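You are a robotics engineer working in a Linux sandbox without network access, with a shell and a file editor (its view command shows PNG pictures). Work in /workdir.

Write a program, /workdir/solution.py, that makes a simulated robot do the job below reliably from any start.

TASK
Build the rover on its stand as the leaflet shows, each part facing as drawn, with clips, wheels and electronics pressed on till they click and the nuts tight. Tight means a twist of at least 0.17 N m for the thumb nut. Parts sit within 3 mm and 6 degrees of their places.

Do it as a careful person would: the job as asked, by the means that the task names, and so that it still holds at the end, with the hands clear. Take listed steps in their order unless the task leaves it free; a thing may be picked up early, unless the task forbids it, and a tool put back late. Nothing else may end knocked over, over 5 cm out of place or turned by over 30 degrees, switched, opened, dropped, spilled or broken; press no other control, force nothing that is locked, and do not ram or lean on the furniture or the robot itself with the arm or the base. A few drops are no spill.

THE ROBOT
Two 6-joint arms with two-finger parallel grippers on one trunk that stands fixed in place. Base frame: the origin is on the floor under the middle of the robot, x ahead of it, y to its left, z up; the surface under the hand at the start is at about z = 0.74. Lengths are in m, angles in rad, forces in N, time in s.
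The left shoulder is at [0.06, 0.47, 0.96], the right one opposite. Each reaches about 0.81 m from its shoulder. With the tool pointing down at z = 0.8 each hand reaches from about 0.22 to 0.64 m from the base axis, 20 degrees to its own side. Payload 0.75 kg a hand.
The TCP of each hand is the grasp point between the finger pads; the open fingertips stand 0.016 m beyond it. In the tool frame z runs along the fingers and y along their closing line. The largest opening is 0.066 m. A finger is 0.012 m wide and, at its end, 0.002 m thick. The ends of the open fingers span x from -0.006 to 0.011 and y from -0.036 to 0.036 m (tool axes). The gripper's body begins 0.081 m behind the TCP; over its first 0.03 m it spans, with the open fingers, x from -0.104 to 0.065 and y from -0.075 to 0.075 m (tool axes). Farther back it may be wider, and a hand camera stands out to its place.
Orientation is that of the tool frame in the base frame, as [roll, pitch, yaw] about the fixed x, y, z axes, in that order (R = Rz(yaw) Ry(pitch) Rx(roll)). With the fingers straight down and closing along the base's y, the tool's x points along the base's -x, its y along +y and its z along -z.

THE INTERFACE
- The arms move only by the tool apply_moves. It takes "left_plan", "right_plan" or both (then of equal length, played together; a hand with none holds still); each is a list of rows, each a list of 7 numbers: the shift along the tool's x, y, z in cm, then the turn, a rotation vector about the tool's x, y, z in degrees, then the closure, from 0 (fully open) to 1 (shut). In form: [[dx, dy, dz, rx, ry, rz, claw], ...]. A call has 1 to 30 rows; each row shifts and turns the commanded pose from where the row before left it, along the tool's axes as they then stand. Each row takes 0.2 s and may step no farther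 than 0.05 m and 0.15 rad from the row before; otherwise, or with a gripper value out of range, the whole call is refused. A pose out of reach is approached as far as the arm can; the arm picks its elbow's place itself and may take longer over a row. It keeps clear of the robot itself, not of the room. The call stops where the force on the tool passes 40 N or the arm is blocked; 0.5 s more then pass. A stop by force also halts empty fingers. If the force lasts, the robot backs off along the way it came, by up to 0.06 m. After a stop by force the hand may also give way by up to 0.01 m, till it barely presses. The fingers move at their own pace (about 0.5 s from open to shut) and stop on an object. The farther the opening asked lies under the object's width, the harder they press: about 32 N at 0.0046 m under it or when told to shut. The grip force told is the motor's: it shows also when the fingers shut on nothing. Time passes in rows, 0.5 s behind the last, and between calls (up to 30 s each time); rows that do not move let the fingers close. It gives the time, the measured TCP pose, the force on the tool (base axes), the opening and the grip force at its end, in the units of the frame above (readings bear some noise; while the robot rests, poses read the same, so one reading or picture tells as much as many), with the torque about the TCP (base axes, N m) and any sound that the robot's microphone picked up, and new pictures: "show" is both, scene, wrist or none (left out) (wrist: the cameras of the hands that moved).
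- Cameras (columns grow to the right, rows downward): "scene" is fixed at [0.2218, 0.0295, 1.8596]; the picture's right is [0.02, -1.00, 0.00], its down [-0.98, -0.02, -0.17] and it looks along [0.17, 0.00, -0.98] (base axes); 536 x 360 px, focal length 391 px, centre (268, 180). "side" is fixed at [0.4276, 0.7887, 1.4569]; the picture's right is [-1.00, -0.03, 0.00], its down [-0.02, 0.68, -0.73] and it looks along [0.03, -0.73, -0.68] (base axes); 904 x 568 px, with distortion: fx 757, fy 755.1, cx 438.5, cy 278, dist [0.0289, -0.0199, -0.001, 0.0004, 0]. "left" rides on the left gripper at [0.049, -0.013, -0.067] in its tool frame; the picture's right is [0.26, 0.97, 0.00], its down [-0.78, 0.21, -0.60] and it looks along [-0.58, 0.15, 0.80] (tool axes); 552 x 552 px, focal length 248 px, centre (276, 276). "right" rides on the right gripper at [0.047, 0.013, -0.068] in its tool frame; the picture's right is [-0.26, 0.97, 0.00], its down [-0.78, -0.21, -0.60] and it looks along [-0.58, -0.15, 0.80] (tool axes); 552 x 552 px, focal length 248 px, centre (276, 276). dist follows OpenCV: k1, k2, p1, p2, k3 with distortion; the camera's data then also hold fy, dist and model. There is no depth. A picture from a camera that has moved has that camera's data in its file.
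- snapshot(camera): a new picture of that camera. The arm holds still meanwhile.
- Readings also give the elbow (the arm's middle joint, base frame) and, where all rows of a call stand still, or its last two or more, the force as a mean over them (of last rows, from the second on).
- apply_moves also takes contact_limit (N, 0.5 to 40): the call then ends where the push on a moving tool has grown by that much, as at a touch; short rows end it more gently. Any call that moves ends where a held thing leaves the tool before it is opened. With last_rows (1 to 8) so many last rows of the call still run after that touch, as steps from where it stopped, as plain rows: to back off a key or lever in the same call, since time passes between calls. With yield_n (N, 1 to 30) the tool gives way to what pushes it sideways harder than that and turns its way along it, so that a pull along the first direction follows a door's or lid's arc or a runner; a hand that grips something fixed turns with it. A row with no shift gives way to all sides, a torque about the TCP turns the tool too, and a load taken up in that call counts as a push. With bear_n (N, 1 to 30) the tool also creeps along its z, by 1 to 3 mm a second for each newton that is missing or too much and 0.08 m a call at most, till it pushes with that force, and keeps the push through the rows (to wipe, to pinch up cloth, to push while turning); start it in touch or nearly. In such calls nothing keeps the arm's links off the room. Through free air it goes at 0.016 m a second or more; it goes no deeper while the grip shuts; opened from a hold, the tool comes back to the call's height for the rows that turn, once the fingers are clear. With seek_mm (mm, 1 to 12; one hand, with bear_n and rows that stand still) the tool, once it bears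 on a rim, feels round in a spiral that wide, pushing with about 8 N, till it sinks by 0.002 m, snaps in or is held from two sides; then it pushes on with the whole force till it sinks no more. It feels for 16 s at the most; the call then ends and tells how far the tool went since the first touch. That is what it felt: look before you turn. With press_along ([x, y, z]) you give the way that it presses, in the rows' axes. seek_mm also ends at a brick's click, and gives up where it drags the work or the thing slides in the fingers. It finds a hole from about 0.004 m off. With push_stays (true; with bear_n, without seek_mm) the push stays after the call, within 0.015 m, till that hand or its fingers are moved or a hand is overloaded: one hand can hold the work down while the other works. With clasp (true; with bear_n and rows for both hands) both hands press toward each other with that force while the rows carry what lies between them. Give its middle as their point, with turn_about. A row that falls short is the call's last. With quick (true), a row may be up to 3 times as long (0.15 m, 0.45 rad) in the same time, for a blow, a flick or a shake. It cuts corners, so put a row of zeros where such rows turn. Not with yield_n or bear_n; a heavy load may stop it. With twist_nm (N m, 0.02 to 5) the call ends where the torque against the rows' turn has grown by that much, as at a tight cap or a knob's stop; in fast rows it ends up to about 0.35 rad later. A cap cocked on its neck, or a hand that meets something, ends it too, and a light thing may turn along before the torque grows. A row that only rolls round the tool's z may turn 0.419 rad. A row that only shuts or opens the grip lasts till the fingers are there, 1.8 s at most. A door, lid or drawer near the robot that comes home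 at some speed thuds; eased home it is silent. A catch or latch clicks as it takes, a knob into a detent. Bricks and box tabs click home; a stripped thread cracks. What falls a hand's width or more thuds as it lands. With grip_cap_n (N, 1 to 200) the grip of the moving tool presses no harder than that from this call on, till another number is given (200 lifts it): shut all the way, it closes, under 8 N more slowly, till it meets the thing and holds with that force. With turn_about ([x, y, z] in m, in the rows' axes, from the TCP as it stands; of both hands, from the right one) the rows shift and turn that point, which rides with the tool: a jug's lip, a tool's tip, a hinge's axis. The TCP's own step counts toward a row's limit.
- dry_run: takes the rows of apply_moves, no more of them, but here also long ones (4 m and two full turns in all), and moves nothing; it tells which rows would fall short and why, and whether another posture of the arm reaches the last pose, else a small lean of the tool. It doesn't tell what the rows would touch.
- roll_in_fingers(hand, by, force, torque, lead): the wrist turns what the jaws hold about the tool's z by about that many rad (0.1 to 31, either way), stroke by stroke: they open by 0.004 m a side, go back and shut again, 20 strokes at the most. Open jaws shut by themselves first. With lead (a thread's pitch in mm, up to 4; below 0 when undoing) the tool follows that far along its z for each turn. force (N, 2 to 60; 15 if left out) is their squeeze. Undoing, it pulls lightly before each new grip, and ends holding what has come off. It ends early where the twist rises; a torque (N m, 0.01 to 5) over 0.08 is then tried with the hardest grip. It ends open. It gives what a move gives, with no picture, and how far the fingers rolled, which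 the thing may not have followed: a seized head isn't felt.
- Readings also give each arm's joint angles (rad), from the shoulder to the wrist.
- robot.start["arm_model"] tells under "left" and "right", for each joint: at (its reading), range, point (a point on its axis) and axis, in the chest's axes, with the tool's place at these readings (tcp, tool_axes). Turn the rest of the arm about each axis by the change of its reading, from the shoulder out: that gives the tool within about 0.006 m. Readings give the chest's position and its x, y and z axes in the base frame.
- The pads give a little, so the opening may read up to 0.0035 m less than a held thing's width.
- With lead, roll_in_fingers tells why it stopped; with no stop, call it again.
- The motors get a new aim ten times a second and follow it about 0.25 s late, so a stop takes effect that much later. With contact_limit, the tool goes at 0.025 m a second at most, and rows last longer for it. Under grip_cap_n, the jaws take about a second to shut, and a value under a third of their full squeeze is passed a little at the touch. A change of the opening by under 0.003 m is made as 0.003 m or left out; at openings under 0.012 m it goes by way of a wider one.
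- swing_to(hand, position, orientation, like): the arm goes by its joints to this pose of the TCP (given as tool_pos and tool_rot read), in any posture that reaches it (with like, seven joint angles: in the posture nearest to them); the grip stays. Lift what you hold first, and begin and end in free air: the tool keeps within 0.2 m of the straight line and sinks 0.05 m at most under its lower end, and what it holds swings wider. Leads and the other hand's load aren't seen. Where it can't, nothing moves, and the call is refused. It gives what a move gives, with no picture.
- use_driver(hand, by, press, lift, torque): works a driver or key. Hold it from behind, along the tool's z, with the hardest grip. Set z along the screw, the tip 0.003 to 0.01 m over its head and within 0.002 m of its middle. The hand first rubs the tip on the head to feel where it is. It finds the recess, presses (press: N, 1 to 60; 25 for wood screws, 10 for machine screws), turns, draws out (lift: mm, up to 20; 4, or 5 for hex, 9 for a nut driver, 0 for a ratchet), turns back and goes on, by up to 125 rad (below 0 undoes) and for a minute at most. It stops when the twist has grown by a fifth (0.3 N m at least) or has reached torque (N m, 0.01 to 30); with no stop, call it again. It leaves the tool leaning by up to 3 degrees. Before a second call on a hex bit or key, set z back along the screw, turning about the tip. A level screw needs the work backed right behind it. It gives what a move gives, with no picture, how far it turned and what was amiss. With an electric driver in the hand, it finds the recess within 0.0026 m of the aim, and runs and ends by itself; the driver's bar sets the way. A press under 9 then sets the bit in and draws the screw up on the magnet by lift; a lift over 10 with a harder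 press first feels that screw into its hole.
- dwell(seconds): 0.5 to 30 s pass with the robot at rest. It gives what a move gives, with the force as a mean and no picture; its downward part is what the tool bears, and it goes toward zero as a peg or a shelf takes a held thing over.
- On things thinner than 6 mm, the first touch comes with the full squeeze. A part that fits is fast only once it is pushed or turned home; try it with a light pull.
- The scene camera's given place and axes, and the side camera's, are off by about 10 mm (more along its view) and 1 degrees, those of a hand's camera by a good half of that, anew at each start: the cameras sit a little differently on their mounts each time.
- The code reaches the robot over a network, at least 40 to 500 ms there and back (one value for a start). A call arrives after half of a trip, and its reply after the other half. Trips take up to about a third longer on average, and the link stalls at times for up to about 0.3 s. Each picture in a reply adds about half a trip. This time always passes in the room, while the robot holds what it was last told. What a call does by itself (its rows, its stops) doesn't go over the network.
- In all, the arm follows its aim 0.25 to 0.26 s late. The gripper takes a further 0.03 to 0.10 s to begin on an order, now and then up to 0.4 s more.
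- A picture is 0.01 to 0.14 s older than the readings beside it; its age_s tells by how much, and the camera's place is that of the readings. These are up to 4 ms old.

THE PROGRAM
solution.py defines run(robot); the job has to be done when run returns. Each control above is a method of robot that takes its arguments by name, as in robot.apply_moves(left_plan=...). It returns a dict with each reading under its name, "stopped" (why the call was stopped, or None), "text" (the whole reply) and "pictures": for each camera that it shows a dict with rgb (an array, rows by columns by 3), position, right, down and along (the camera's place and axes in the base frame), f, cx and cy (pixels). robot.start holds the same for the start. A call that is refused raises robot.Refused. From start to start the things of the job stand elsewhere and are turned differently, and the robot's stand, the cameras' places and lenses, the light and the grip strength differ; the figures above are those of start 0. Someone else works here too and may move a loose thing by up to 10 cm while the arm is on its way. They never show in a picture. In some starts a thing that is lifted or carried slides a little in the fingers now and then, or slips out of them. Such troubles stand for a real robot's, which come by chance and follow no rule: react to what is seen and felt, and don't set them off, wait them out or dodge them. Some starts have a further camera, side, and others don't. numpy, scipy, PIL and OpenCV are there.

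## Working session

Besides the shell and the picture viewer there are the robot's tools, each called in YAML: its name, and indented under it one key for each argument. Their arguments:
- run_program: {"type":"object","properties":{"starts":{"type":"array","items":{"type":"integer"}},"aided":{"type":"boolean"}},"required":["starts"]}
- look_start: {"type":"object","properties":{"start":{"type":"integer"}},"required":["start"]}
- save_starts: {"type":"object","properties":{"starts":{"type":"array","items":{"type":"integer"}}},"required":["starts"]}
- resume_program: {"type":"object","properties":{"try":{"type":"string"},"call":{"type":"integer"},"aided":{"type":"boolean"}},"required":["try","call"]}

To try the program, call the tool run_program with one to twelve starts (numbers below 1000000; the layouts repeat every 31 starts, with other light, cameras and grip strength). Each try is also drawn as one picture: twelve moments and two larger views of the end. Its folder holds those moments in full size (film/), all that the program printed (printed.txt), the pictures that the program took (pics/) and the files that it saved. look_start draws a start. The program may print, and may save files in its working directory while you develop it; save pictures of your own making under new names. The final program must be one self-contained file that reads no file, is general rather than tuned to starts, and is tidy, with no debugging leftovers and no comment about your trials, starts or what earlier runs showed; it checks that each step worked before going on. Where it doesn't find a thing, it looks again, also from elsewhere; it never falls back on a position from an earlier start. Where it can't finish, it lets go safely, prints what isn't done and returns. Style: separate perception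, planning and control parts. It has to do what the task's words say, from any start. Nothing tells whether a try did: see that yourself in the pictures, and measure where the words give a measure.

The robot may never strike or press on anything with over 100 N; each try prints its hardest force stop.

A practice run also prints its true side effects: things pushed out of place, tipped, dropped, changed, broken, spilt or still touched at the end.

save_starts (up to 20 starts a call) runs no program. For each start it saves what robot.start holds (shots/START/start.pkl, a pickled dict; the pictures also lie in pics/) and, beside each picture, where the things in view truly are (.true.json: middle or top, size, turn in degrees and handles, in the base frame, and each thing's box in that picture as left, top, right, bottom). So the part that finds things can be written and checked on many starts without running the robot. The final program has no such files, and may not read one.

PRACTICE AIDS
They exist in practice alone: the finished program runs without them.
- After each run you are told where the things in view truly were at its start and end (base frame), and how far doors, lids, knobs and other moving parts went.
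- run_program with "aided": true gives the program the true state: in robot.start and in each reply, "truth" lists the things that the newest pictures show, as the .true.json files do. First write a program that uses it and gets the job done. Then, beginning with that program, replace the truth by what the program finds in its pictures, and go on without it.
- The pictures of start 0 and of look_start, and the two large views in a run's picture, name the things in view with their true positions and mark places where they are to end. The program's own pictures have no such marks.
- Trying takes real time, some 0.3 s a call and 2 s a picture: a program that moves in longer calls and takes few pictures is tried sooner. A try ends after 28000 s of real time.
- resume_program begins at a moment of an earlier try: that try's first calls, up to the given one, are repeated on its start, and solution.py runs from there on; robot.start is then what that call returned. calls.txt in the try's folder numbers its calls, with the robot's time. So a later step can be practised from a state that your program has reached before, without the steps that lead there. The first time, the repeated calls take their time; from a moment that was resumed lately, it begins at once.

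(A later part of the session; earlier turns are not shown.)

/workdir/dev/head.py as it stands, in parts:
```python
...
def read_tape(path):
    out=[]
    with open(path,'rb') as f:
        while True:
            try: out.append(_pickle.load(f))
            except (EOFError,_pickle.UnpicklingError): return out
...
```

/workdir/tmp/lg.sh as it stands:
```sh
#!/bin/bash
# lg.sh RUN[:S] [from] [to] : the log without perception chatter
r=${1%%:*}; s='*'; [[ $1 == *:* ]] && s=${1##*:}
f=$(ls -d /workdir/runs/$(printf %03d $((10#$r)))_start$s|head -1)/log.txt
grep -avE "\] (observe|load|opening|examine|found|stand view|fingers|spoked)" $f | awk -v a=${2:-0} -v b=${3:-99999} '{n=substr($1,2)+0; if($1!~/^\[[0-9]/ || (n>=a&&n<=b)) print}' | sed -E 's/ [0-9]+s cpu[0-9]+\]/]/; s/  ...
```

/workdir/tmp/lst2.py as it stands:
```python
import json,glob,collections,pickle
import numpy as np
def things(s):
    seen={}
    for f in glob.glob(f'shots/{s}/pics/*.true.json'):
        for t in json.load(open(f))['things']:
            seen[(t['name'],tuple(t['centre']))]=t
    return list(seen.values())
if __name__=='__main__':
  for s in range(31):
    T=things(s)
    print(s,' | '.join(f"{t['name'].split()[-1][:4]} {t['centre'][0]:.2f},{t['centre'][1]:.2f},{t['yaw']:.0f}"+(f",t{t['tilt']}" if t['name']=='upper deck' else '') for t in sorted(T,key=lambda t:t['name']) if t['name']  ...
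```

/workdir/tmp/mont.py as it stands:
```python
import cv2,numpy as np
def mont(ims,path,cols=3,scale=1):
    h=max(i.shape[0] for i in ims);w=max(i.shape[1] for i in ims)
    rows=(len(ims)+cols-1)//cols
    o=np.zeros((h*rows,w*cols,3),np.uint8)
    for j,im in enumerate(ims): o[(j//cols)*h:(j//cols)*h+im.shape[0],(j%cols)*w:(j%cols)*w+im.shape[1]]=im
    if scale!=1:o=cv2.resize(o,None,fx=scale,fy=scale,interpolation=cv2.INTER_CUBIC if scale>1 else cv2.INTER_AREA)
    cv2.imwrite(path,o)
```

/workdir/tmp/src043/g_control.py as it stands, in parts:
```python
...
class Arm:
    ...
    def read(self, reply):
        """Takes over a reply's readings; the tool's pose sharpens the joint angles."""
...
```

run_program:
  starts: [93,95,96,99,101,103,106,121,104,105,112,116]

```text
start 93: the program ran to its end; ended at 3140 s after 1319 calls; force stops 0; side effects: none; picture: runs/043_start93/film.png
truly, at the start (base frame, m): rover chassis middle [0.583, 0.314, 0.784], turned -96.0 degrees; upper deck middle [0.668, -0.33, 0.765], turned 2.0 degrees; rover battery middle [0.585, 0.181, 0.75], turned -88.0 degrees; rover motor middle [0.372, 0.11, 0.751], turned 47.0 degrees; rover motor middle [0.399, 0.015, 0.751], turned -163.0 degrees; tall spacer middle [0.636, 0.149, 0.761], turned 151.0 degrees; tall spacer middle [0.539, 0.22, 0.761], turned -65.0 degrees; tall spacer middle [0.405, 0.345, 0.761], turned -101.0 degrees; tall spacer middle [0.38, 0.205, 0.761], turned -132.0 degrees; rover wheel middle [0.33, 0.387, 0.776], turned -177.0 degrees; motor clip middle [0.32, 0.008, 0.748], turned 66.0 degrees; rover wheel middle [0.399, -0.272, 0.776], turned -12.0 degrees; motor clip middle [0.49, 0.209, 0.748], turned 84.0 degrees; thumb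 nut middle [0.653, 0.106, 0.746], turned 108.0 degrees; thumb nut middle [0.563, -0.291, 0.746], turned 57.0 degrees; thumb nut middle [0.485, -0.33, 0.746], turned -10.0 degrees
truly, at the end (base frame, m): rover chassis middle [0.524, 0.1, 0.804], turned -90.0 degrees; upper deck middle [0.524, 0.1, 0.842], turned -90.0 degrees; rover battery middle [0.487, 0.101, 0.794], turned -91.0 degrees; rover motor middle [0.551, 0.148, 0.795], turned 90.0 degrees; rover motor middle [0.55, 0.052, 0.795], turned 89.0 degrees; tall spacer middle [0.453, 0.139, 0.805], turned -24.0 degrees; tall spacer middle [0.452, 0.063, 0.805], turned 98.0 degrees; tall spacer middle [0.598, 0.142, 0.805], turned 52.0 degrees; tall spacer middle [0.598, 0.057, 0.805], turned -52.0 degrees; rover wheel middle [0.574, 0.168, 0.795], turned 173.0 degrees; motor clip middle [0.547, 0.139, 0.802], turned 90.0 degrees; rover wheel middle [0.573, 0.032, 0.794], turned 2.0 degrees; motor clip middle [0.546, 0.061, 0.802], turned 90.0 degrees; thumb nut middle [0.597, 0.057, 0.836], turned 130.0 degrees; thumb nut middle [0.452, 0.063, 0.836], turned -27.0 degrees; thumb nut middle [0.682, -0.384, 0.746], turned -31.0 degrees
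Trouble: the motor is not where it was
Trouble: the arm was stopped on its way
Trouble: the arm was stopped on its way
Trouble: no thumb nut could be brought to its seat
Trouble: no thumb nut could be brought to its seat
Trouble: no thumb nut could be brought to its seat
Trouble: no thumb nut could be brought to its seat
Trouble: no thumb nut could be brought to its seat
Trouble: no thumb nut could be brought to its seat
Trouble: no thumb nut could be brought to its seat
Trouble: no thumb nut could be brought to its seat
Trouble: no thumb nut could be brought to its seat
Not done: thumb nut, board, beacon, sensor

start 95: the program ran to its end; ended at 3847 s after 1540 calls; force stops 0; side effects: none; picture: runs/043_start95/film.png
truly, at the start (base frame, m): rover chassis middle [0.554, 0.132, 0.784], turned -95.0 degrees; upper deck middle [0.569, -0.22, 0.767], turned -70.0 degrees; rover battery middle [0.39, 0.126, 0.75], turned 81.0 degrees; rover motor middle [0.389, 0.022, 0.751], turned 50.0 degrees; rover motor middle [0.395, -0.213, 0.751], turned 156.0 degrees; tall spacer middle [0.315, 0.201, 0.761], turned 96.0 degrees; tall spacer middle [0.544, 0.219, 0.761], turned 2.0 degrees; tall spacer middle [0.42, -0.045, 0.761], turned 111.0 degrees; tall spacer middle [0.348, 0.249, 0.761], turned 154.0 degrees; rover wheel middle [0.413, 0.256, 0.776], turned 166.0 degrees; motor clip middle [0.514, 0.029, 0.748], turned 176.0 degrees; rover wheel middle [0.408, -0.377, 0.776], turned -28.0 degrees; motor clip middle [0.415, -0.131, 0.748], turned 67.0 degrees; thumb nut middle [0.405, -0.45, 0.746], turned 128.0 degrees; thumb nut middle [0.558, -0.125, 0.746], turned -133.0 degrees; thumb nut middle [0.709, -0.429, 0.746], turned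 -125.0 degrees
truly, at the end (base frame, m): rover chassis middle [0.525, -0.051, 0.804], turned -90.0 degrees; upper deck middle [0.525, -0.05, 0.842], turned -90.0 degrees; rover battery middle [0.488, -0.051, 0.794], turned 90.0 degrees; rover motor middle [0.551, -0.003, 0.795], turned 90.0 degrees; rover motor middle [0.552, -0.098, 0.795], turned 90.0 degrees; tall spacer middle [0.453, -0.013, 0.805], turned -21.0 degrees; tall spacer middle [0.598, -0.008, 0.805], turned -10.0 degrees; rover wheel middle [0.575, 0.018, 0.794], turned 177.0 degrees; motor clip middle [0.547, -0.011, 0.802], turned 90.0 degrees; rover wheel middle [0.575, -0.118, 0.795], turned 4.0 degrees; motor clip middle [0.548, -0.089, 0.802], turned 90.0 degrees; thumb nut middle [0.454, -0.089, 0.836], turned -8.0 degrees; thumb nut middle [0.598, -0.007, 0.836], turned 27.0 degrees; thumb nut middle [0.453, -0.013, 0.836], turned -67.0 degrees; thumb nut middle [0.599, -0.093, 0.836], turned -44.0 degrees; control board middle [0.569, -0.05, 0.841], turned -90.0 degrees
The rover is built.

start 96: the program ran to its end; ended at 2959 s after 1289 calls; force stops 0; side effects: none; picture: runs/043_start96/film.png
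truly, at the start (base frame, m): rover chassis middle [0.501, 0.183, 0.784], turned -90.0 degrees; upper deck middle [0.576, -0.415, 0.756], turned -50.0 degrees; rover battery middle [0.313, 0.175, 0.75], turned -177.0 degrees; rover motor middle [0.299, 0.099, 0.751], turned 39.0 degrees; rover motor middle [0.368, -0.021, 0.751], turned 157.0 degrees; tall spacer middle [0.593, 0.032, 0.761], turned -79.0 degrees; tall spacer middle [0.386, 0.244, 0.761], turned -136.0 degrees; tall spacer middle [0.344, 0.278, 0.761], turned 77.0 degrees; tall spacer middle [0.526, 0.067, 0.746], turned 0.0 degrees; rover wheel middle [0.335, 0.358, 0.776], turned -169.0 degrees; motor clip middle [0.377, 0.091, 0.748], turned 171.0 degrees; rover wheel middle [0.348, -0.35, 0.776], turned 12.0 degrees; motor clip middle [0.318, -0.082, 0.748], turned -61.0 degrees; thumb nut middle [0.412, -0.12, 0.746], turned -155.0 degrees; thumb nut middle [0.279, -0.344, 0.746], turned -33.0 degrees; thumb nut middle [0.337, -0.156, 0.746], turned -174.0 degrees
truly, at the end (base frame, m): rover chassis middle [0.475, -0.001, 0.804], turned -89.0 degrees; upper deck middle [0.475, 0.0, 0.842], turned -89.0 degrees; rover battery middle [0.438, -0.001, 0.794], turned -89.0 degrees; rover motor middle [0.5, 0.047, 0.795], turned 91.0 degrees; rover motor middle [0.502, -0.048, 0.795], turned 90.0 degrees; tall spacer middle [0.548, 0.043, 0.805], turned -123.0 degrees; tall spacer middle [0.402, 0.036, 0.805], turned 31.0 degrees; rover wheel middle [0.524, 0.068, 0.795], turned 174.0 degrees; motor clip middle [0.497, 0.038, 0.802], turned 91.0 degrees; rover wheel middle [0.525, -0.068, 0.795], turned 4.0 degrees; motor clip middle [0.498, -0.039, 0.802], turned 90.0 degrees; thumb nut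 middle [0.548, 0.044, 0.836], turned 107.0 degrees; thumb nut middle [0.404, -0.04, 0.836], turned 164.0 degrees; thumb nut middle [0.403, 0.036, 0.836], turned 29.0 degrees; thumb nut middle [0.549, -0.042, 0.836], turned -159.0 degrees; control board middle [0.52, 0.001, 0.841], turned -89.0 degrees
Trouble: there was no way to put the spacer aside
The rover is built.

start 99: the program ran to its end; ended at 2853 s after 1242 calls; force stops 0; side effects: none; picture: runs/043_start99/film.png
truly, at the start (base frame, m): rover chassis middle [0.518, 0.239, 0.784], turned -93.0 degrees; upper deck middle [0.703, -0.262, 0.756], turned 148.0 degrees; rover battery middle [0.299, 0.078, 0.75], turned 69.0 degrees; rover motor middle [0.363, 0.196, 0.751], turned -8.0 degrees; rover motor middle [0.287, -0.027, 0.751], turned 154.0 degrees; tall spacer middle [0.396, 0.305, 0.761], turned 89.0 degrees; tall spacer middle [0.282, 0.513, 0.761], turned -33.0 degrees; tall spacer middle [0.628, 0.127, 0.761], turned 128.0 degrees; tall spacer middle [0.501, 0.36, 0.761], turned -167.0 degrees; rover wheel middle [0.295, 0.379, 0.776], turned 179.0 degrees; motor clip middle [0.371, 0.107, 0.748], turned 121.0 degrees; rover wheel middle [0.337, -0.216, 0.776], turned -15.0 degrees; motor clip middle [0.334, 0.299, 0.748], turned 51.0 degrees; thumb nut middle [0.408, -0.17, 0.746], turned -114.0 degrees; thumb nut middle [0.633, -0.098, 0.746], turned -43.0 degrees; thumb nut middle [0.518, -0.221, 0.746], turned -85.0 degrees
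truly, at the end (base frame, m): rover chassis middle [0.475, 0.1, 0.804], turned -90.0 degrees; upper deck middle [0.475, 0.1, 0.842], turned -90.0 degrees; rover battery middle [0.437, 0.1, 0.794], turned 90.0 degrees; rover motor middle [0.501, 0.147, 0.795], turned 91.0 degrees; rover motor middle [0.501, 0.052, 0.795], turned 91.0 degrees; tall spacer middle [0.404, 0.062, 0.805], turned 68.0 degrees; tall spacer middle [0.549, 0.143, 0.805], turned 77.0 degrees; tall spacer middle [0.548, 0.057, 0.805], turned 97.0 degrees; tall spacer middle [0.404, 0.138, 0.805], turned 158.0 degrees; rover wheel middle [0.524, 0.168, 0.795], turned 38.0 degrees; motor clip middle [0.498, 0.138, 0.802], turned 91.0 degrees; rover wheel middle [0.524, 0.032, 0.795], turned 2.0 degrees; motor clip middle [0.498, 0.061, 0.802], turned 92.0 degrees; thumb nut middle [0.548, 0.143, 0.836], turned 57.0 degrees; thumb nut middle [0.403, 0.137, 0.836], turned -39.0 degrees; thumb nut middle [0.404, 0.061, 0.836], turned 36.0 degrees
The rover is built.

start 101: the program ran to its end; ended at 2954 s after 1196 calls; force stops 0; side effects: none; picture: runs/043_start101/film.png
truly, at the start (base frame, m): rover chassis middle [0.394, 0.203, 0.784], turned -80.0 degrees; upper deck middle [0.619, -0.414, 0.756], turned 132.0 degrees; rover battery middle [0.382, -0.075, 0.75], turned -38.0 degrees; rover motor middle [0.245, 0.124, 0.751], turned 28.0 degrees; rover motor middle [0.347, -0.177, 0.751], turned 166.0 degrees; tall spacer middle [0.364, 0.093, 0.761], turned -21.0 degrees; tall spacer middle [0.627, 0.364, 0.746], turned -67.0 degrees; tall spacer middle [0.531, 0.103, 0.761], turned -122.0 degrees; tall spacer middle [0.338, 0.317, 0.761], turned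 -4.0 degrees; rover wheel middle [0.3, 0.377, 0.776], turned -180.0 degrees; motor clip middle [0.221, 0.221, 0.748], turned 165.0 degrees; rover wheel middle [0.328, -0.252, 0.776], turned 1.0 degrees; motor clip middle [0.561, -0.125, 0.748], turned 154.0 degrees; thumb nut middle [0.273, -0.428, 0.746], turned -106.0 degrees; thumb nut middle [0.463, -0.461, 0.746], turned -82.0 degrees; thumb nut middle [0.54, -0.021, 0.746], turned -137.0 degrees
truly, at the end (base frame, m): rover chassis middle [0.425, 0.0, 0.804], turned -90.0 degrees; upper deck middle [0.425, 0.001, 0.842], turned -90.0 degrees; rover battery middle [0.388, 0.0, 0.794], turned -90.0 degrees; rover motor middle [0.45, 0.048, 0.795], turned 90.0 degrees; rover motor middle [0.451, -0.048, 0.795], turned 90.0 degrees; tall spacer middle [0.498, -0.043, 0.805], turned -18.0 degrees; tall spacer middle [0.354, 0.038, 0.805], turned -174.0 degrees; tall spacer middle [0.354, -0.038, 0.805], turned -152.0 degrees; tall spacer middle [0.499, 0.043, 0.805], turned 150.0 degrees; rover wheel middle [0.474, 0.068, 0.794], turned 172.0 degrees; motor clip middle [0.448, -0.039, 0.802], turned 91.0 degrees; rover wheel middle [0.474, -0.068, 0.794], turned 63.0 degrees; motor clip middle [0.447, 0.039, 0.802], turned 89.0 degrees; thumb nut middle [0.354, -0.038, 0.836], turned -125.0 degrees; thumb nut middle [0.499, -0.043, 0.836], turned 79.0 degrees; thumb nut middle [0.498, 0.043, 0.836], turned -142.0 degrees
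Trouble: the wheel sits askew
The rover is built.

start 103: the program ran to its end; ended at 3045 s after 1245 calls; force stops 0; side effects: none; picture: runs/043_start103/film.png
truly, at the start (base frame, m): rover chassis middle [0.381, 0.156, 0.784], turned -84.0 degrees; upper deck middle [0.587, -0.46, 0.768], turned -151.0 degrees; rover battery middle [0.4, 0.425, 0.75], turned -151.0 degrees; rover motor middle [0.266, 0.041, 0.751], turned -11.0 degrees; rover motor middle [0.298, -0.168, 0.751], turned 128.0 degrees; tall spacer middle [0.322, -0.096, 0.761], turned 107.0 degrees; tall spacer middle [0.516, 0.36, 0.761], turned -128.0 degrees; tall spacer middle [0.226, 0.227, 0.761], turned -141.0 degrees; tall spacer middle [0.255, 0.33, 0.761], turned 105.0 degrees; rover wheel middle [0.325, 0.338, 0.776], turned 163.0 degrees; motor clip middle [0.359, 0.016, 0.748], turned 167.0 degrees; rover wheel middle [0.345, -0.266, 0.776], turned 19.0 degrees; motor clip middle [0.466, 0.045, 0.748], turned 30.0 degrees; thumb nut middle [0.536, -0.489, 0.746], turned 129.0 degrees; thumb nut middle [0.37, -0.144, 0.746], turned 75.0 degrees; thumb nut middle [0.565, -0.307, 0.746], turned 122.0 degrees
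truly, at the end (base frame, m): rover chassis middle [0.425, -0.05, 0.804], turned -90.0 degrees; upper deck middle [0.425, -0.05, 0.842], turned -90.0 degrees; rover battery middle [0.387, -0.05, 0.794], turned -90.0 degrees; rover motor middle [0.45, -0.003, 0.795], turned 90.0 degrees; rover motor middle [0.45, -0.098, 0.795], turned 90.0 degrees; tall spacer middle [0.498, -0.007, 0.805], turned 7.0 degrees; tall spacer middle [0.353, -0.012, 0.805], turned -68.0 degrees; rover wheel middle [0.473, 0.018, 0.795], turned 176.0 degrees; motor clip middle [0.447, -0.012, 0.802], turned 90.0 degrees; rover wheel middle [0.474, -0.118, 0.795], turned 4.0 degrees; motor clip middle [0.447, -0.089, 0.802], turned 90.0 degrees; thumb nut middle [0.498, -0.094, 0.836], turned 40.0 degrees; thumb nut middle [0.353, -0.012, 0.836], turned -63.0 degrees; thumb nut middle [0.498, -0.008, 0.836], turned -41.0 degrees; thumb nut middle [0.353, -0.088, 0.836], turned -112.0 degrees; control board middle [0.469, -0.051, 0.841], turned -90.0 degrees
The rover is built.

start 106: the program ran to its end; ended at 6223 s after 2138 calls; force stops 0; side effects: none; picture: runs/043_start106/film.png
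truly, at the start (base frame, m): rover chassis middle [0.432, 0.17, 0.784], turned -88.0 degrees; upper deck middle [0.616, -0.402, 0.756], turned -55.0 degrees; rover battery middle [0.553, 0.328, 0.75], turned -126.0 degrees; rover motor middle [0.301, -0.067, 0.751], turned 47.0 degrees; rover motor middle [0.324, -0.14, 0.751], turned 155.0 degrees; tall spacer middle [0.509, 0.251, 0.761], turned -163.0 degrees; tall spacer middle [0.287, 0.149, 0.761], turned -105.0 degrees; tall spacer middle [0.355, 0.086, 0.761], turned -132.0 degrees; tall spacer middle [0.225, 0.068, 0.761], turned -114.0 degrees; rover wheel middle [0.25, 0.223, 0.776], turned -168.0 degrees; motor clip middle [0.344, -0.198, 0.748], turned -58.0 degrees; rover wheel middle [0.309, -0.395, 0.776], turned -10.0 degrees; motor clip middle [0.332, 0.042, 0.748], turned 70.0 degrees; thumb nut middle [0.32, -0.305, 0.746], turned -6.0 degrees; thumb nut middle [0.462, -0.162, 0.746], turned -37.0 degrees; thumb nut middle [0.29, -0.497, 0.746], turned 169.0 degrees
truly, at the end (base frame, m): rover chassis middle [0.425, -0.051, 0.804], turned -89.0 degrees; upper deck middle [0.425, -0.05, 0.842], turned -89.0 degrees; rover battery middle [0.387, -0.051, 0.794], turned -89.0 degrees; rover motor middle [0.45, -0.002, 0.795], turned 91.0 degrees; rover motor middle [0.452, -0.098, 0.795], turned 90.0 degrees; tall spacer middle [0.497, -0.006, 0.805], turned -58.0 degrees; tall spacer middle [0.499, -0.092, 0.805], turned -158.0 degrees; tall spacer middle [0.352, -0.014, 0.805], turned -81.0 degrees; rover wheel middle [0.474, 0.018, 0.794], turned 176.0 degrees; motor clip middle [0.448, -0.089, 0.802], turned 90.0 degrees; rover wheel middle [0.475, -0.118, 0.794], turned 66.0 degrees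; motor clip middle [0.447, -0.011, 0.802], turned 91.0 degrees; thumb nut middle [0.353, -0.014, 0.836], turned -17.0 degrees; thumb nut middle [0.354, -0.09, 0.836], turned -63.0 degrees; thumb nut middle [0.499, -0.092, 0.836], turned 86.0 degrees; thumb nut middle [0.497, -0.006, 0.836], turned -49.0 degrees
Trouble: the clip does not go home in its seat
Trouble: no spacer could be brought to its seat
Trouble: no spacer could be brought to its seat
Trouble: no spacer could be brought to its seat
Trouble: no spacer could be brought to its seat
Trouble: no spacer could be brought to its seat
Trouble: no spacer could be brought to its seat
Trouble: no spacer could be brought to its seat
Trouble: no spacer could be brought to its seat
The rover is built.

start 121: the program ran to its end; ended at 3279 s after 1414 calls; force stops 0; side effects: none; picture: runs/043_start121/film.png
truly, at the start (base frame, m): rover chassis middle [0.511, 0.2, 0.784], turned -87.0 degrees; upper deck middle [0.706, -0.313, 0.765], turned -67.0 degrees; rover battery middle [0.361, 0.171, 0.75], turned 152.0 degrees; rover motor middle [0.326, 0.104, 0.751], turned 21.0 degrees; rover motor middle [0.336, -0.108, 0.751], turned 145.0 degrees; tall spacer middle [0.598, 0.055, 0.761], turned 28.0 degrees; tall spacer middle [0.368, 0.228, 0.761], turned -118.0 degrees; tall spacer middle [0.603, 0.121, 0.761], turned 105.0 degrees; tall spacer middle [0.488, 0.07, 0.761], turned 64.0 degrees; rover wheel middle [0.347, 0.385, 0.776], turned 169.0 degrees; motor clip middle [0.311, 0.295, 0.748], turned -170.0 degrees; rover wheel middle [0.362, -0.381, 0.776], turned -32.0 degrees; motor clip middle [0.356, 0.021, 0.748], turned 165.0 degrees; thumb nut middle [0.404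, 0.082, 0.746], turned 107.0 degrees; thumb nut middle [0.271, -0.344, 0.746], turned 139.0 degrees; thumb nut middle [0.564, -0.294, 0.746], turned -3.0 degrees
truly, at the end (base frame, m): rover chassis middle [0.474, -0.001, 0.804], turned -90.0 degrees; upper deck middle [0.474, 0.0, 0.842], turned -90.0 degrees; rover battery middle [0.437, -0.001, 0.794], turned -89.0 degrees; rover motor middle [0.5, 0.047, 0.795], turned 90.0 degrees; rover motor middle [0.5, -0.048, 0.795], turned 90.0 degrees; tall spacer middle [0.403, -0.039, 0.805], turned 109.0 degrees; tall spacer middle [0.547, 0.043, 0.805], turned 37.0 degrees; tall spacer middle [0.402, 0.037, 0.805], turned 92.0 degrees; tall spacer middle [0.548, -0.044, 0.805], turned -18.0 degrees; rover wheel middle [0.524, 0.067, 0.795], turned 173.0 degrees; motor clip middle [0.496, 0.038, 0.802], turned 90.0 degrees; rover wheel middle [0.524, -0.068, 0.794], turned 15.0 degrees; motor clip middle [0.497, -0.04, 0.802], turned 91.0 degrees; thumb nut middle [0.547, 0.043, 0.836], turned 51.0 degrees; thumb nut middle [0.548, -0.043, 0.836], turned -67.0 degrees; thumb nut middle [0.403, -0.039, 0.836], turned -161.0 degrees
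Trouble: the open fingers meet something
The rover is built.

start 104: the program ran to its end; ended at 1367 s after 468 calls; force stops 0; side effects: none; picture: runs/043_start104/film.png
truly, at the start (base frame, m): rover chassis middle [0.481, 0.099, 0.784], turned -88.0 degrees; upper deck middle [0.43, -0.149, 0.766], turned 89.0 degrees; rover battery middle [0.27, 0.152, 0.75], turned -80.0 degrees; rover motor middle [0.24, 0.072, 0.751], turned 19.0 degrees; rover motor middle [0.25, -0.115, 0.751], turned 161.0 degrees; tall spacer middle [0.334, 0.07, 0.761], turned 178.0 degrees; tall spacer middle [0.318, 0.001, 0.761], turned -122.0 degrees; tall spacer middle [0.226, 0.338, 0.761], turned 162.0 degrees; rover wheel middle [0.291, 0.322, 0.776], turned -172.0 degrees; motor clip middle [0.269, -0.346, 0.748], turned 75.0 degrees; rover wheel middle [0.281, -0.431, 0.776], turned -29.0 degrees; motor clip middle [0.245, 0.239, 0.748], turned -21.0 degrees; thumb nut middle [0.62, -0.452, 0.746], turned 151.0 degrees; thumb nut middle [0.482, -0.511, 0.746], turned -125.0 degrees; thumb nut middle [0.556, -0.114, 0.746], turned 169.0 degrees; thumb nut middle [0.542, -0.364, 0.746], turned -158.0 degrees
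truly, at the end (base frame, m): rover chassis middle [0.424, -0.051, 0.804], turned -89.0 degrees; upper deck middle [0.307, -0.247, 0.756], turned -140.0 degrees; rover battery middle [0.387, -0.051, 0.794], turned 91.0 degrees; rover motor middle [0.449, -0.003, 0.795], turned 91.0 degrees; rover motor middle [0.45, -0.098, 0.795], turned 98.0 degrees; tall spacer middle [0.334, 0.07, 0.761], turned 178.0 degrees; tall spacer middle [0.492, 0.387, 0.761], turned 147.0 degrees; tall spacer middle [0.318, 0.001, 0.761], turned -122.0 degrees; tall spacer middle [0.226, 0.338, 0.761], turned 162.0 degrees; rover wheel middle [0.472, 0.018, 0.795], turned 177.0 degrees; motor clip middle [0.446, -0.012, 0.802], turned 91.0 degrees; rover wheel middle [0.409, -0.371, 0.763], turned 108.0 degrees; motor clip middle [0.447, -0.089, 0.802], turned 90.0 degrees; thumb nut middle [0.62, -0.452, 0.746], turned 151.0 degrees; thumb nut middle [0.482, -0.511, 0.746], turned -125.0 degrees; thumb nut middle [0.263, -0.045, 0.746], turned -3.0 degrees
Trouble: the thumb nut is not where it was
Trouble: the arm was stopped on its way
Trouble: no wheel could be brought to its seat
Trouble: no wheel could be brought to its seat
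Trouble: no wheel could be brought to its seat
Trouble: no wheel could be brought to its seat
Trouble: no wheel could be brought to its seat
Trouble: no wheel could be brought to its seat
Trouble: no wheel could be brought to its seat
Trouble: no wheel could be brought to its seat
Not done: wheel, spacer, spacer, spacer, spacer, upper deck, thumb nut, thumb nut, thumb nut, thumb nut, board, beacon, sensor

start 105: the program ran to its end; ended at 1337 s after 441 calls; force stops 0; side effects: none; picture: runs/043_start105/film.png
truly, at the start (base frame, m): rover chassis middle [0.475, 0.268, 0.784], turned -87.0 degrees; upper deck middle [0.642, -0.305, 0.756], turned -79.0 degrees; rover battery middle [0.631, 0.359, 0.75], turned -11.0 degrees; rover motor middle [0.299, 0.028, 0.751], turned 3.0 degrees; rover motor middle [0.304, -0.053, 0.751], turned 162.0 degrees; tall spacer middle [0.367, 0.098, 0.761], turned 48.0 degrees; tall spacer middle [0.411, 0.457, 0.746], turned -125.0 degrees; tall spacer middle [0.343, 0.475, 0.761], turned -43.0 degrees; tall spacer middle [0.361, 0.33, 0.761], turned 162.0 degrees; rover wheel middle [0.288, 0.403, 0.776], turned 173.0 degrees; motor clip middle [0.448, 0.156, 0.748], turned -98.0 degrees; rover wheel middle [0.362, -0.289, 0.776], turned -3.0 degrees; motor clip middle [0.383, 0.01, 0.748], turned -29.0 degrees; thumb nut middle [0.639, -0.183, 0.746], turned -20.0 degrees; thumb nut middle [0.399, -0.108, 0.746], turned -136.0 degrees; thumb nut middle [0.511, -0.453, 0.746], turned -109.0 degrees
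truly, at the end (base frame, m): rover chassis middle [0.474, 0.05, 0.804], turned -89.0 degrees; upper deck middle [0.642, -0.305, 0.756], turned -79.0 degrees; rover battery middle [0.437, 0.049, 0.794], turned -90.0 degrees; rover motor middle [0.499, 0.097, 0.795], turned 91.0 degrees; rover motor middle [0.501, 0.002, 0.795], turned 153.0 degrees; tall spacer middle [0.367, 0.098, 0.761], turned 48.0 degrees; tall spacer middle [0.411, 0.457, 0.746], turned -125.0 degrees; tall spacer middle [0.343, 0.475, 0.761], turned -43.0 degrees; tall spacer middle [0.361, 0.33, 0.761], turned 162.0 degrees; rover wheel middle [0.522, 0.118, 0.795], turned 137.0 degrees; motor clip middle [0.496, 0.088, 0.802], turned 91.0 degrees; rover wheel middle [0.468, -0.26, 0.761], turned 112.0 degrees; motor clip middle [0.497, 0.011, 0.802], turned 90.0 degrees; thumb nut middle [0.639, -0.183, 0.746], turned -20.0 degrees; thumb nut middle [0.399, -0.108, 0.746], turned -136.0 degrees; thumb nut middle [0.511, -0.453, 0.746], turned -109.0 degrees
Trouble: the wheel has shifted in the fingers
Trouble: the arm was stopped on its way
Trouble: no wheel could be brought to its seat
Trouble: no wheel could be brought to its seat
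Trouble: no wheel could be brought to its seat
Trouble: no wheel could be brought to its seat
Trouble: no wheel could be brought to its seat
Trouble: no wheel could be brought to its seat
Trouble: no wheel could be brought to its seat
Not done: wheel, spacer, spacer, spacer, spacer, upper deck, thumb nut, thumb nut, thumb nut, thumb nut, board, beacon, sensor

start 112: the program ran to its end; ended at 2861 s after 1199 calls; force stops 0; side effects: none; picture: runs/043_start112/film.png
truly, at the start (base frame, m): rover chassis middle [0.529, 0.221, 0.784], turned -96.0 degrees; upper deck middle [0.482, -0.126, 0.768], turned -123.0 degrees; rover battery middle [0.513, 0.474, 0.75], turned -95.0 degrees; rover motor middle [0.29, 0.1, 0.751], turned 32.0 degrees; rover motor middle [0.317, -0.028, 0.751], turned 122.0 degrees; tall spacer middle [0.307, 0.442, 0.761], turned -177.0 degrees; tall spacer middle [0.464, 0.336, 0.761], turned 115.0 degrees; tall spacer middle [0.574, 0.39, 0.769], turned 32.0 degrees; tall spacer middle [0.397, 0.077, 0.761], turned 152.0 degrees; rover wheel middle [0.374, 0.281, 0.776], turned 165.0 degrees; motor clip middle [0.292, 0.177, 0.748], turned 57.0 degrees; rover wheel middle [0.32, -0.31, 0.776], turned 11.0 degrees; motor clip middle [0.438, 0.121, 0.748], turned -105.0 degrees; thumb nut middle [0.637, -0.326, 0.746], turned 29.0 degrees; thumb nut middle [0.325, -0.41, 0.746], turned -48.0 degrees; thumb nut middle [0.541, -0.338, 0.746], turned 4.0 degrees
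truly, at the end (base frame, m): rover chassis middle [0.475, 0.0, 0.804], turned -90.0 degrees; upper deck middle [0.474, 0.0, 0.842], turned -89.0 degrees; rover battery middle [0.437, -0.001, 0.794], turned -90.0 degrees; rover motor middle [0.501, 0.048, 0.795], turned 91.0 degrees; rover motor middle [0.5, -0.048, 0.795], turned 90.0 degrees; tall spacer middle [0.548, 0.043, 0.805], turned -42.0 degrees; tall spacer middle [0.403, -0.038, 0.805], turned -128.0 degrees; tall spacer middle [0.403, 0.038, 0.805], turned 4.0 degrees; tall spacer middle [0.548, -0.043, 0.805], turned -149.0 degrees; rover wheel middle [0.524, 0.068, 0.795], turned 170.0 degrees; motor clip middle [0.497, -0.039, 0.802], turned 91.0 degrees; rover wheel middle [0.524, -0.068, 0.794], turned 8.0 degrees; motor clip middle [0.497, 0.039, 0.802], turned 91.0 degrees; thumb nut middle [0.548, 0.043, 0.836], turned -21.0 degrees; thumb nut middle [0.403, -0.038, 0.836], turned 166.0 degrees; thumb nut middle [0.403, 0.038, 0.836], turned -143.0 degrees
Trouble: the motor is not where it was
The rover is built.

start 116: the program ran to its end; ended at 3352 s after 1351 calls; force stops 0; side effects: none; picture: runs/043_start116/film.png
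truly, at the start (base frame, m): rover chassis middle [0.357, 0.157, 0.784], turned -92.0 degrees; upper deck middle [0.465, -0.215, 0.767], turned 112.0 degrees; rover battery middle [0.28, -0.018, 0.75], turned 21.0 degrees; rover motor middle [0.238, 0.063, 0.751], turned 23.0 degrees; rover motor middle [0.25, -0.149, 0.751], turned 148.0 degrees; tall spacer middle [0.612, 0.25, 0.761], turned -140.0 degrees; tall spacer middle [0.487, 0.151, 0.761], turned -4.0 degrees; tall spacer middle [0.547, 0.078, 0.761], turned 103.0 degrees; tall spacer middle [0.33, 0.336, 0.761], turned 149.0 degrees; rover wheel middle [0.258, 0.294, 0.776], turned -171.0 degrees; motor clip middle [0.335, 0.048, 0.748], turned -112.0 degrees; rover wheel middle [0.267, -0.266, 0.776], turned 30.0 degrees; motor clip middle [0.235, -0.394, 0.748], turned 174.0 degrees; thumb nut middle [0.568, -0.437, 0.746], turned -140.0 degrees; thumb nut middle [0.614, -0.351, 0.746], turned 77.0 degrees; thumb nut middle [0.457, -0.41, 0.746], turned 39.0 degrees
truly, at the end (base frame, m): rover chassis middle [0.425, -0.05, 0.804], turned -91.0 degrees; upper deck middle [0.425, -0.05, 0.842], turned -91.0 degrees; rover battery middle [0.387, -0.049, 0.794], turned 89.0 degrees; rover motor middle [0.451, -0.002, 0.795], turned 89.0 degrees; rover motor middle [0.45, -0.098, 0.795], turned 88.0 degrees; tall spacer middle [0.353, -0.01, 0.805], turned -177.0 degrees; tall spacer middle [0.352, -0.086, 0.805], turned 102.0 degrees; tall spacer middle [0.498, -0.093, 0.805], turned 109.0 degrees; tall spacer middle [0.498, -0.008, 0.805], turned -63.0 degrees; rover wheel middle [0.475, 0.017, 0.795], turned 176.0 degrees; motor clip middle [0.448, -0.011, 0.802], turned 89.0 degrees; rover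 wheel middle [0.473, -0.118, 0.795], turned 55.0 degrees; motor clip middle [0.447, -0.089, 0.802], turned 89.0 degrees; thumb nut middle [0.352, -0.086, 0.836], turned -147.0 degrees; thumb nut middle [0.499, -0.008, 0.836], turned 121.0 degrees; thumb nut middle [0.354, -0.01, 0.836], turned -101.0 degrees
Trouble: the arm was stopped
Trouble: the motor does not go home in its seat
The rover is built.
```

```bash
cd /workdir; for d in runs/043_*; do echo "$d: $(grep -a 'TROUBLE\|STOPPED' $d/log.txt | grep -av 'torque grew' | sed -E 's/ [0-9]+s cpu[0-9]+\]/]/' | cut -c1-170 | head -7 | tr '\n' ';')"; done
```

```text
runs/043_start101: [310] TROUBLE the wheel sits askew;
runs/043_start103: 
runs/043_start104: [118] TROUBLE the thumb nut is not where it was;[388] STOPPED right stopped in row 11 (right hand): the held thing left the tool; the commanded pose is now the measured one;[388] TROUBLE the arm was stopped on its way;[428] TROUBLE no wheel could be brought to its seat;[433] TROUBLE no wheel could be brought to its seat;[437] TROUBLE no wheel could be brought to its seat;[441] TROUBLE no wheel could be brought to its seat;
runs/043_start105: [361] TROUBLE the wheel has shifted in the fingers;[363] STOPPED right stopped in row 10 (right hand): the held thing left the tool; the commanded pose is now the measured one;[363] TROUBLE the arm was stopped on its way;[405] TROUBLE no wheel could be brought to its seat;[410] TROUBLE no wheel could be brought to its seat;[414] TROUBLE no wheel could be brought to its seat;[418] TROUBLE no wheel could be brought to its seat;
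runs/043_start106: [401] TROUBLE the clip does not go home in its seat;[694] TROUBLE no spacer could be brought to its seat;[784] TROUBLE no spacer could be brought to its seat;[873] TROUBLE no spacer could be brought to its seat;[963] TROUBLE no spacer could be brought to its seat;[1052] TROUBLE no spacer could be brought to its seat;[1141] TROUBLE no spacer could be brought to its seat;
runs/043_start112: [127] TROUBLE the motor is not where it was;
runs/043_start116: [163] STOPPED right stopped in row 10 (right hand): the held thing left the tool; the commanded pose is now the measured one;[163] TROUBLE the arm was stopped;[389] TROUBLE the motor does not go home in its seat;
runs/043_start121: [487] TROUBLE the open fingers meet something;
runs/043_start93: [203] TROUBLE the motor is not where it was;[506] STOPPED right stopped in row 25 (right hand): the held thing left the tool; the commanded pose is now the measured one;[506] TROUBLE the arm was stopped on its way;[940] STOPPED left stopped in row 6 (left hand): the held thing left the tool; the commanded pose is now the measured one;[940] TROUBLE the arm was stopped on its way;[1278] TROUBLE no thumb nut could be brought to its seat;[1282] TROUBLE no thumb nut could be brought to its seat;
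runs/043_start95: 
runs/043_start96: [154] TROUBLE there was no way to put the spacer aside;
runs/043_start99: 
```

```bash
cd /workdir; tmp/lg.sh 43:104 372 435 | cut -c1-200; echo; tmp/lg.sh 43:105 340 412| cut -c1-200
```

```text
[375] reached [ 0.61 -0.22 1.31]
[375] at squeeze [ 0.61 -0.22 1.31] left 15
[376] HEARD snap
[376] squeezed [1.01 2.9 1.25] 52.0
[378] misfit wheel 1 0.81 [-1.07 0.64 -0.56 -1.41 -0.02 0.52]
[378] checkpoint 7
[378] plan wheel 3.7 | r w26 [ 285. -429. 776.] tilt 1 | r w26 [ 478. -115. 794.] tilt 5 
[381] pinpoint wheel 0.79 0.7
[385] reached [-0.15 0.03 0.18]
[386] settle 0.68 [-0.31 0.13 -0.01 -0.63 0.03 -0.22] pinch at [ 2.65 0.06 11.21]
[388] STOPPED right stopped in row 11 (right hand): the held thing left the tool; the commanded pose is now the measured one
[388] TROUBLE the arm was stopped on its way
[423] plan wheel inf
[428] TROUBLE no wheel could be brought to its seat
[429] plan wheel inf
[433] TROUBLE no wheel could be brought to its seat
[433] plan wheel inf

[341] overhang 0.66 -1.4
[348] reached [-0.24 -0.1 -1.13]
[348] at squeeze [-0.24 -0.1 -1.13] left 5
[349] HEARD snap
[349] squeezed [ 0.26 2.35 -0.29] 51.8
[351] misfit wheel 1 0.69 [ 0.42 0.33 2.95 -1.56 0.01 0.47]
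[351] misfit wheel 1 0.69 [ 0.42 0.33 2.95 -1.56 0.01 0.47]
[351] checkpoint 7
[351] plan wheel 3.9 | r w26 [ 365. -288. 776.] tilt 4 | r w26 [527. -15. 795.] tilt 25 
[355] pinpoint wheel 1.01 0.4
[359] reached [-0.08 -0.84 0.47]
[360] settle 0.83 [ 0.04 -0.63 -0.08 -0.48 -0.04 -0.21] pinch at [ 2.82 0.24 11.22]
[361] SLIP [ 3.81 0.06 14.01 0.09 20.36 -0.73] 0.28 0.91 22 42
[361] TROUBLE the wheel has shifted in the fingers
[362] plan wheel 4.0 | r w26 [527. -15. 795.] tilt 20 
[363] STOPPED right stopped in row 10 (right hand): the held thing left the tool; the commanded pose is now the measured one
[363] TROUBLE the arm was stopped on its way
[400] plan wheel inf
[405] TROUBLE no wheel could be brought to its seat
[406] plan wheel inf
[410] TROUBLE no wheel could be brought to its seat
[410] plan wheel inf
```

```bash
cd /workdir; grep -a "found\|examine" runs/043_start104/log.txt | awk '{n=substr($1,2)+0; if(n>385) print}' | cut -c1-200 | head -12;  grep -a "found\|examine" runs/043_start105/log.txt | awk '{n=substr($1,2)+0; if(n>360) print}' | cut -c1-200 | head -12; rm -f tmp/a.png; python3 - <<'E'
exec(open('/workdir/dev/lib.py').read())
for s,a,b in ((104,388,432),(105,363,409)):
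    print(s,[(t[0],t[1][:5],bool(t[3].get('pictures')),t[3].get('heard')) for t in read_tape(f'runs/043_start{s}/tape.pkl') if a<=t[0]<=b and (t[3].get('pictures') or t[3].get('heard'))])
E
```

```text
[398 1059s cpu147] examine wheel [ 418.14 -345.45  778.  ] 4 [0.12 0.12 0.11]
[398 1059s cpu147] examine wheel [350.95 -97.94 778.  ] 1 [0.13 0.1  0.1 ]
[398 1059s cpu148] examine wheel [ 385.17 -345.45  778.  ] 3 [0.09 0.08 0.08]
[398 1059s cpu149] examine wheel [ 403.21 -388.47  778.  ] 4 [0.11 0.11 0.1 ]
[398 1059s cpu150] examine wheel [ 460.15 -125.23  778.  ] 2 [0.04 0.04 0.05]
[398 1059s cpu150] examine wheel [ 400.88 -230.44  778.  ] 3 [0.07 0.05 0.05]
[398 1059s cpu151] examine spacer [ 432.61 -367.05  747.  ] 4 [ 0.13  0.1   0.08 -0.07]
[398 1059s cpu151] examine spacer [734.22 337.99 782.  ] 1 [ 0.11  0.09 -0.08]
[398 1059s cpu151] examine spacer [756.49 376.61 782.  ] 1 [ 0.13  0.12 -0.15]
[398 1059s cpu151] examine spacer [713.91 295.01 790.  ] 1 [ 0.1   0.1  -0.09]
[398 1059s cpu151] examine spacer [734.93 331.45 790.  ] 1 [ 0.11  0.1  -0.08]
[423 1131s cpu160] examine wheel [ 405.38 -353.68  778.  ] 5 [0.22 0.21 0.2  0.58]
[373 1029s cpu126] examine wheel [512.21 -14.35 778.  ] 3 [0.07 0.07 0.07]
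[373 1029s cpu126] examine wheel [ 272.12 -132.64  778.  ] 2 [0.2  0.18 0.14 0.08 0.12 0.07]
[373 1029s cpu127] examine wheel [ 439.31 -239.94  778.  ] 2 [0.13 0.13 0.12]
[373 1029s cpu128] examine wheel [321.44 -79.73 778.  ] 2 [0.03 0.03 0.02]
[373 1029s cpu129] examine wheel [459.36 -14.11 778.  ] 2 [0.08 0.08 0.08]
[373 1029s cpu129] examine wheel [ 462.13 -289.09  778.  ] 1 [0.1  0.1  0.05]
[373 1029s cpu130] examine wheel [418.88 -41.31 778.  ] 2 [0.17 0.14 0.12 0.16 0.02 0.07]
[373 1029s cpu131] examine wheel [ 476.53 -231.88  778.  ] 3 [0.15 0.14 0.11 0.35 0.35 0.05]
[373 1029s cpu131] examine wheel [ 441.69 -123.27  778.  ] 4 [0.1  0.06 0.06]
[373 1029s cpu132] examine wheel [ 278.15 -106.7   778.  ] 2 [0.23 0.25 0.14 0.16 0.18 0.09]
[373 1029s cpu132] examine spacer [ 490.17 -261.1   747.  ] 3 [ 0.15  0.14  0.13 -0.01]
[373 1029s cpu132] examine spacer [599.93 -43.45 782.  ] 0 []
104 [(388, 'apply', True, None), (395, 'apply', True, None), (396, 'apply', True, None), (397, 'apply', True, None), (398, 'apply', True, None), (399, 'apply', True, None), (400, 'apply', True, None), (401, 'apply', True, None), (402, 'apply', True, None), (403, 'apply', True, None), (404, 'apply', True, None), (405, 'apply', True, None), (406, 'apply', True, None), (407, 'apply', True, None), (408, 'apply', True, None), (409, 'apply', True, None), (410, 'apply', True, None), (412, 'apply', True, None), (413, 'apply', True, None), (414, 'apply', True, None), (415, 'apply', True, None), (416, 'apply', True, None), (417, 'apply', True, None), (418, 'apply', True, None), (419, 'apply', True, None), (420, 'apply', True, None), (421, 'apply', True, None), (422, 'apply', True, None), (423, 'apply', True, None), (425, 'apply', True, None), (426, 'apply', True, None), (427, 'apply', True, None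), (428, 'apply', True, None), (429, 'apply', True, None), (430, 'apply', True, None), (431, 'apply', True, None), (432, 'apply', True, None)]
105 [(363, 'apply', True, None), (370, 'apply', True, None), (371, 'apply', True, None), (372, 'apply', True, None), (373, 'apply', True, None), (374, 'apply', True, None), (375, 'apply', True, None), (376, 'apply', True, None), (377, 'apply', True, None), (378, 'apply', True, None), (379, 'apply', True, None), (380, 'apply', True, None), (381, 'apply', True, None), (382, 'apply', True, None), (383, 'apply', True, None), (384, 'apply', True, None), (385, 'apply', True, None), (387, 'apply', True, None), (388, 'apply', True, None), (389, 'apply', True, None), (391, 'apply', True, None), (393, 'apply', True, None), (394, 'apply', True, None), (395, 'apply', True, None), (396, 'apply', True, None), (397, 'apply', True, None), (398, 'apply', True, None), (399, 'apply', True, None), (400, 'apply', True, None), (402, 'apply', True, None), (403, 'apply', True, None), (404, 'apply', True, None), (405, 'apply', True, None), (406, 'apply', True, None), (407, 'apply', True, None), (408, 'apply', True, None), (409, 'apply', True, None)]
```

```bash
cd /workdir; rm -f tmp/a.png; python3 tmp/lk.py 43:104 425,426,428 "(0,0,552,552,1,3)" plain; mv tmp/a.png tmp/b.png; python3 tmp/lk.py 43:105 407,408,409 "(0,0,552,552,1,3)" plain; python3 -c "
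import cv2,numpy as np
cv2.imwrite('tmp/a.png',np.vstack([cv2.imread('tmp/b.png'),cv2.imread('tmp/a.png')]))"
```

```text
(no output)
```

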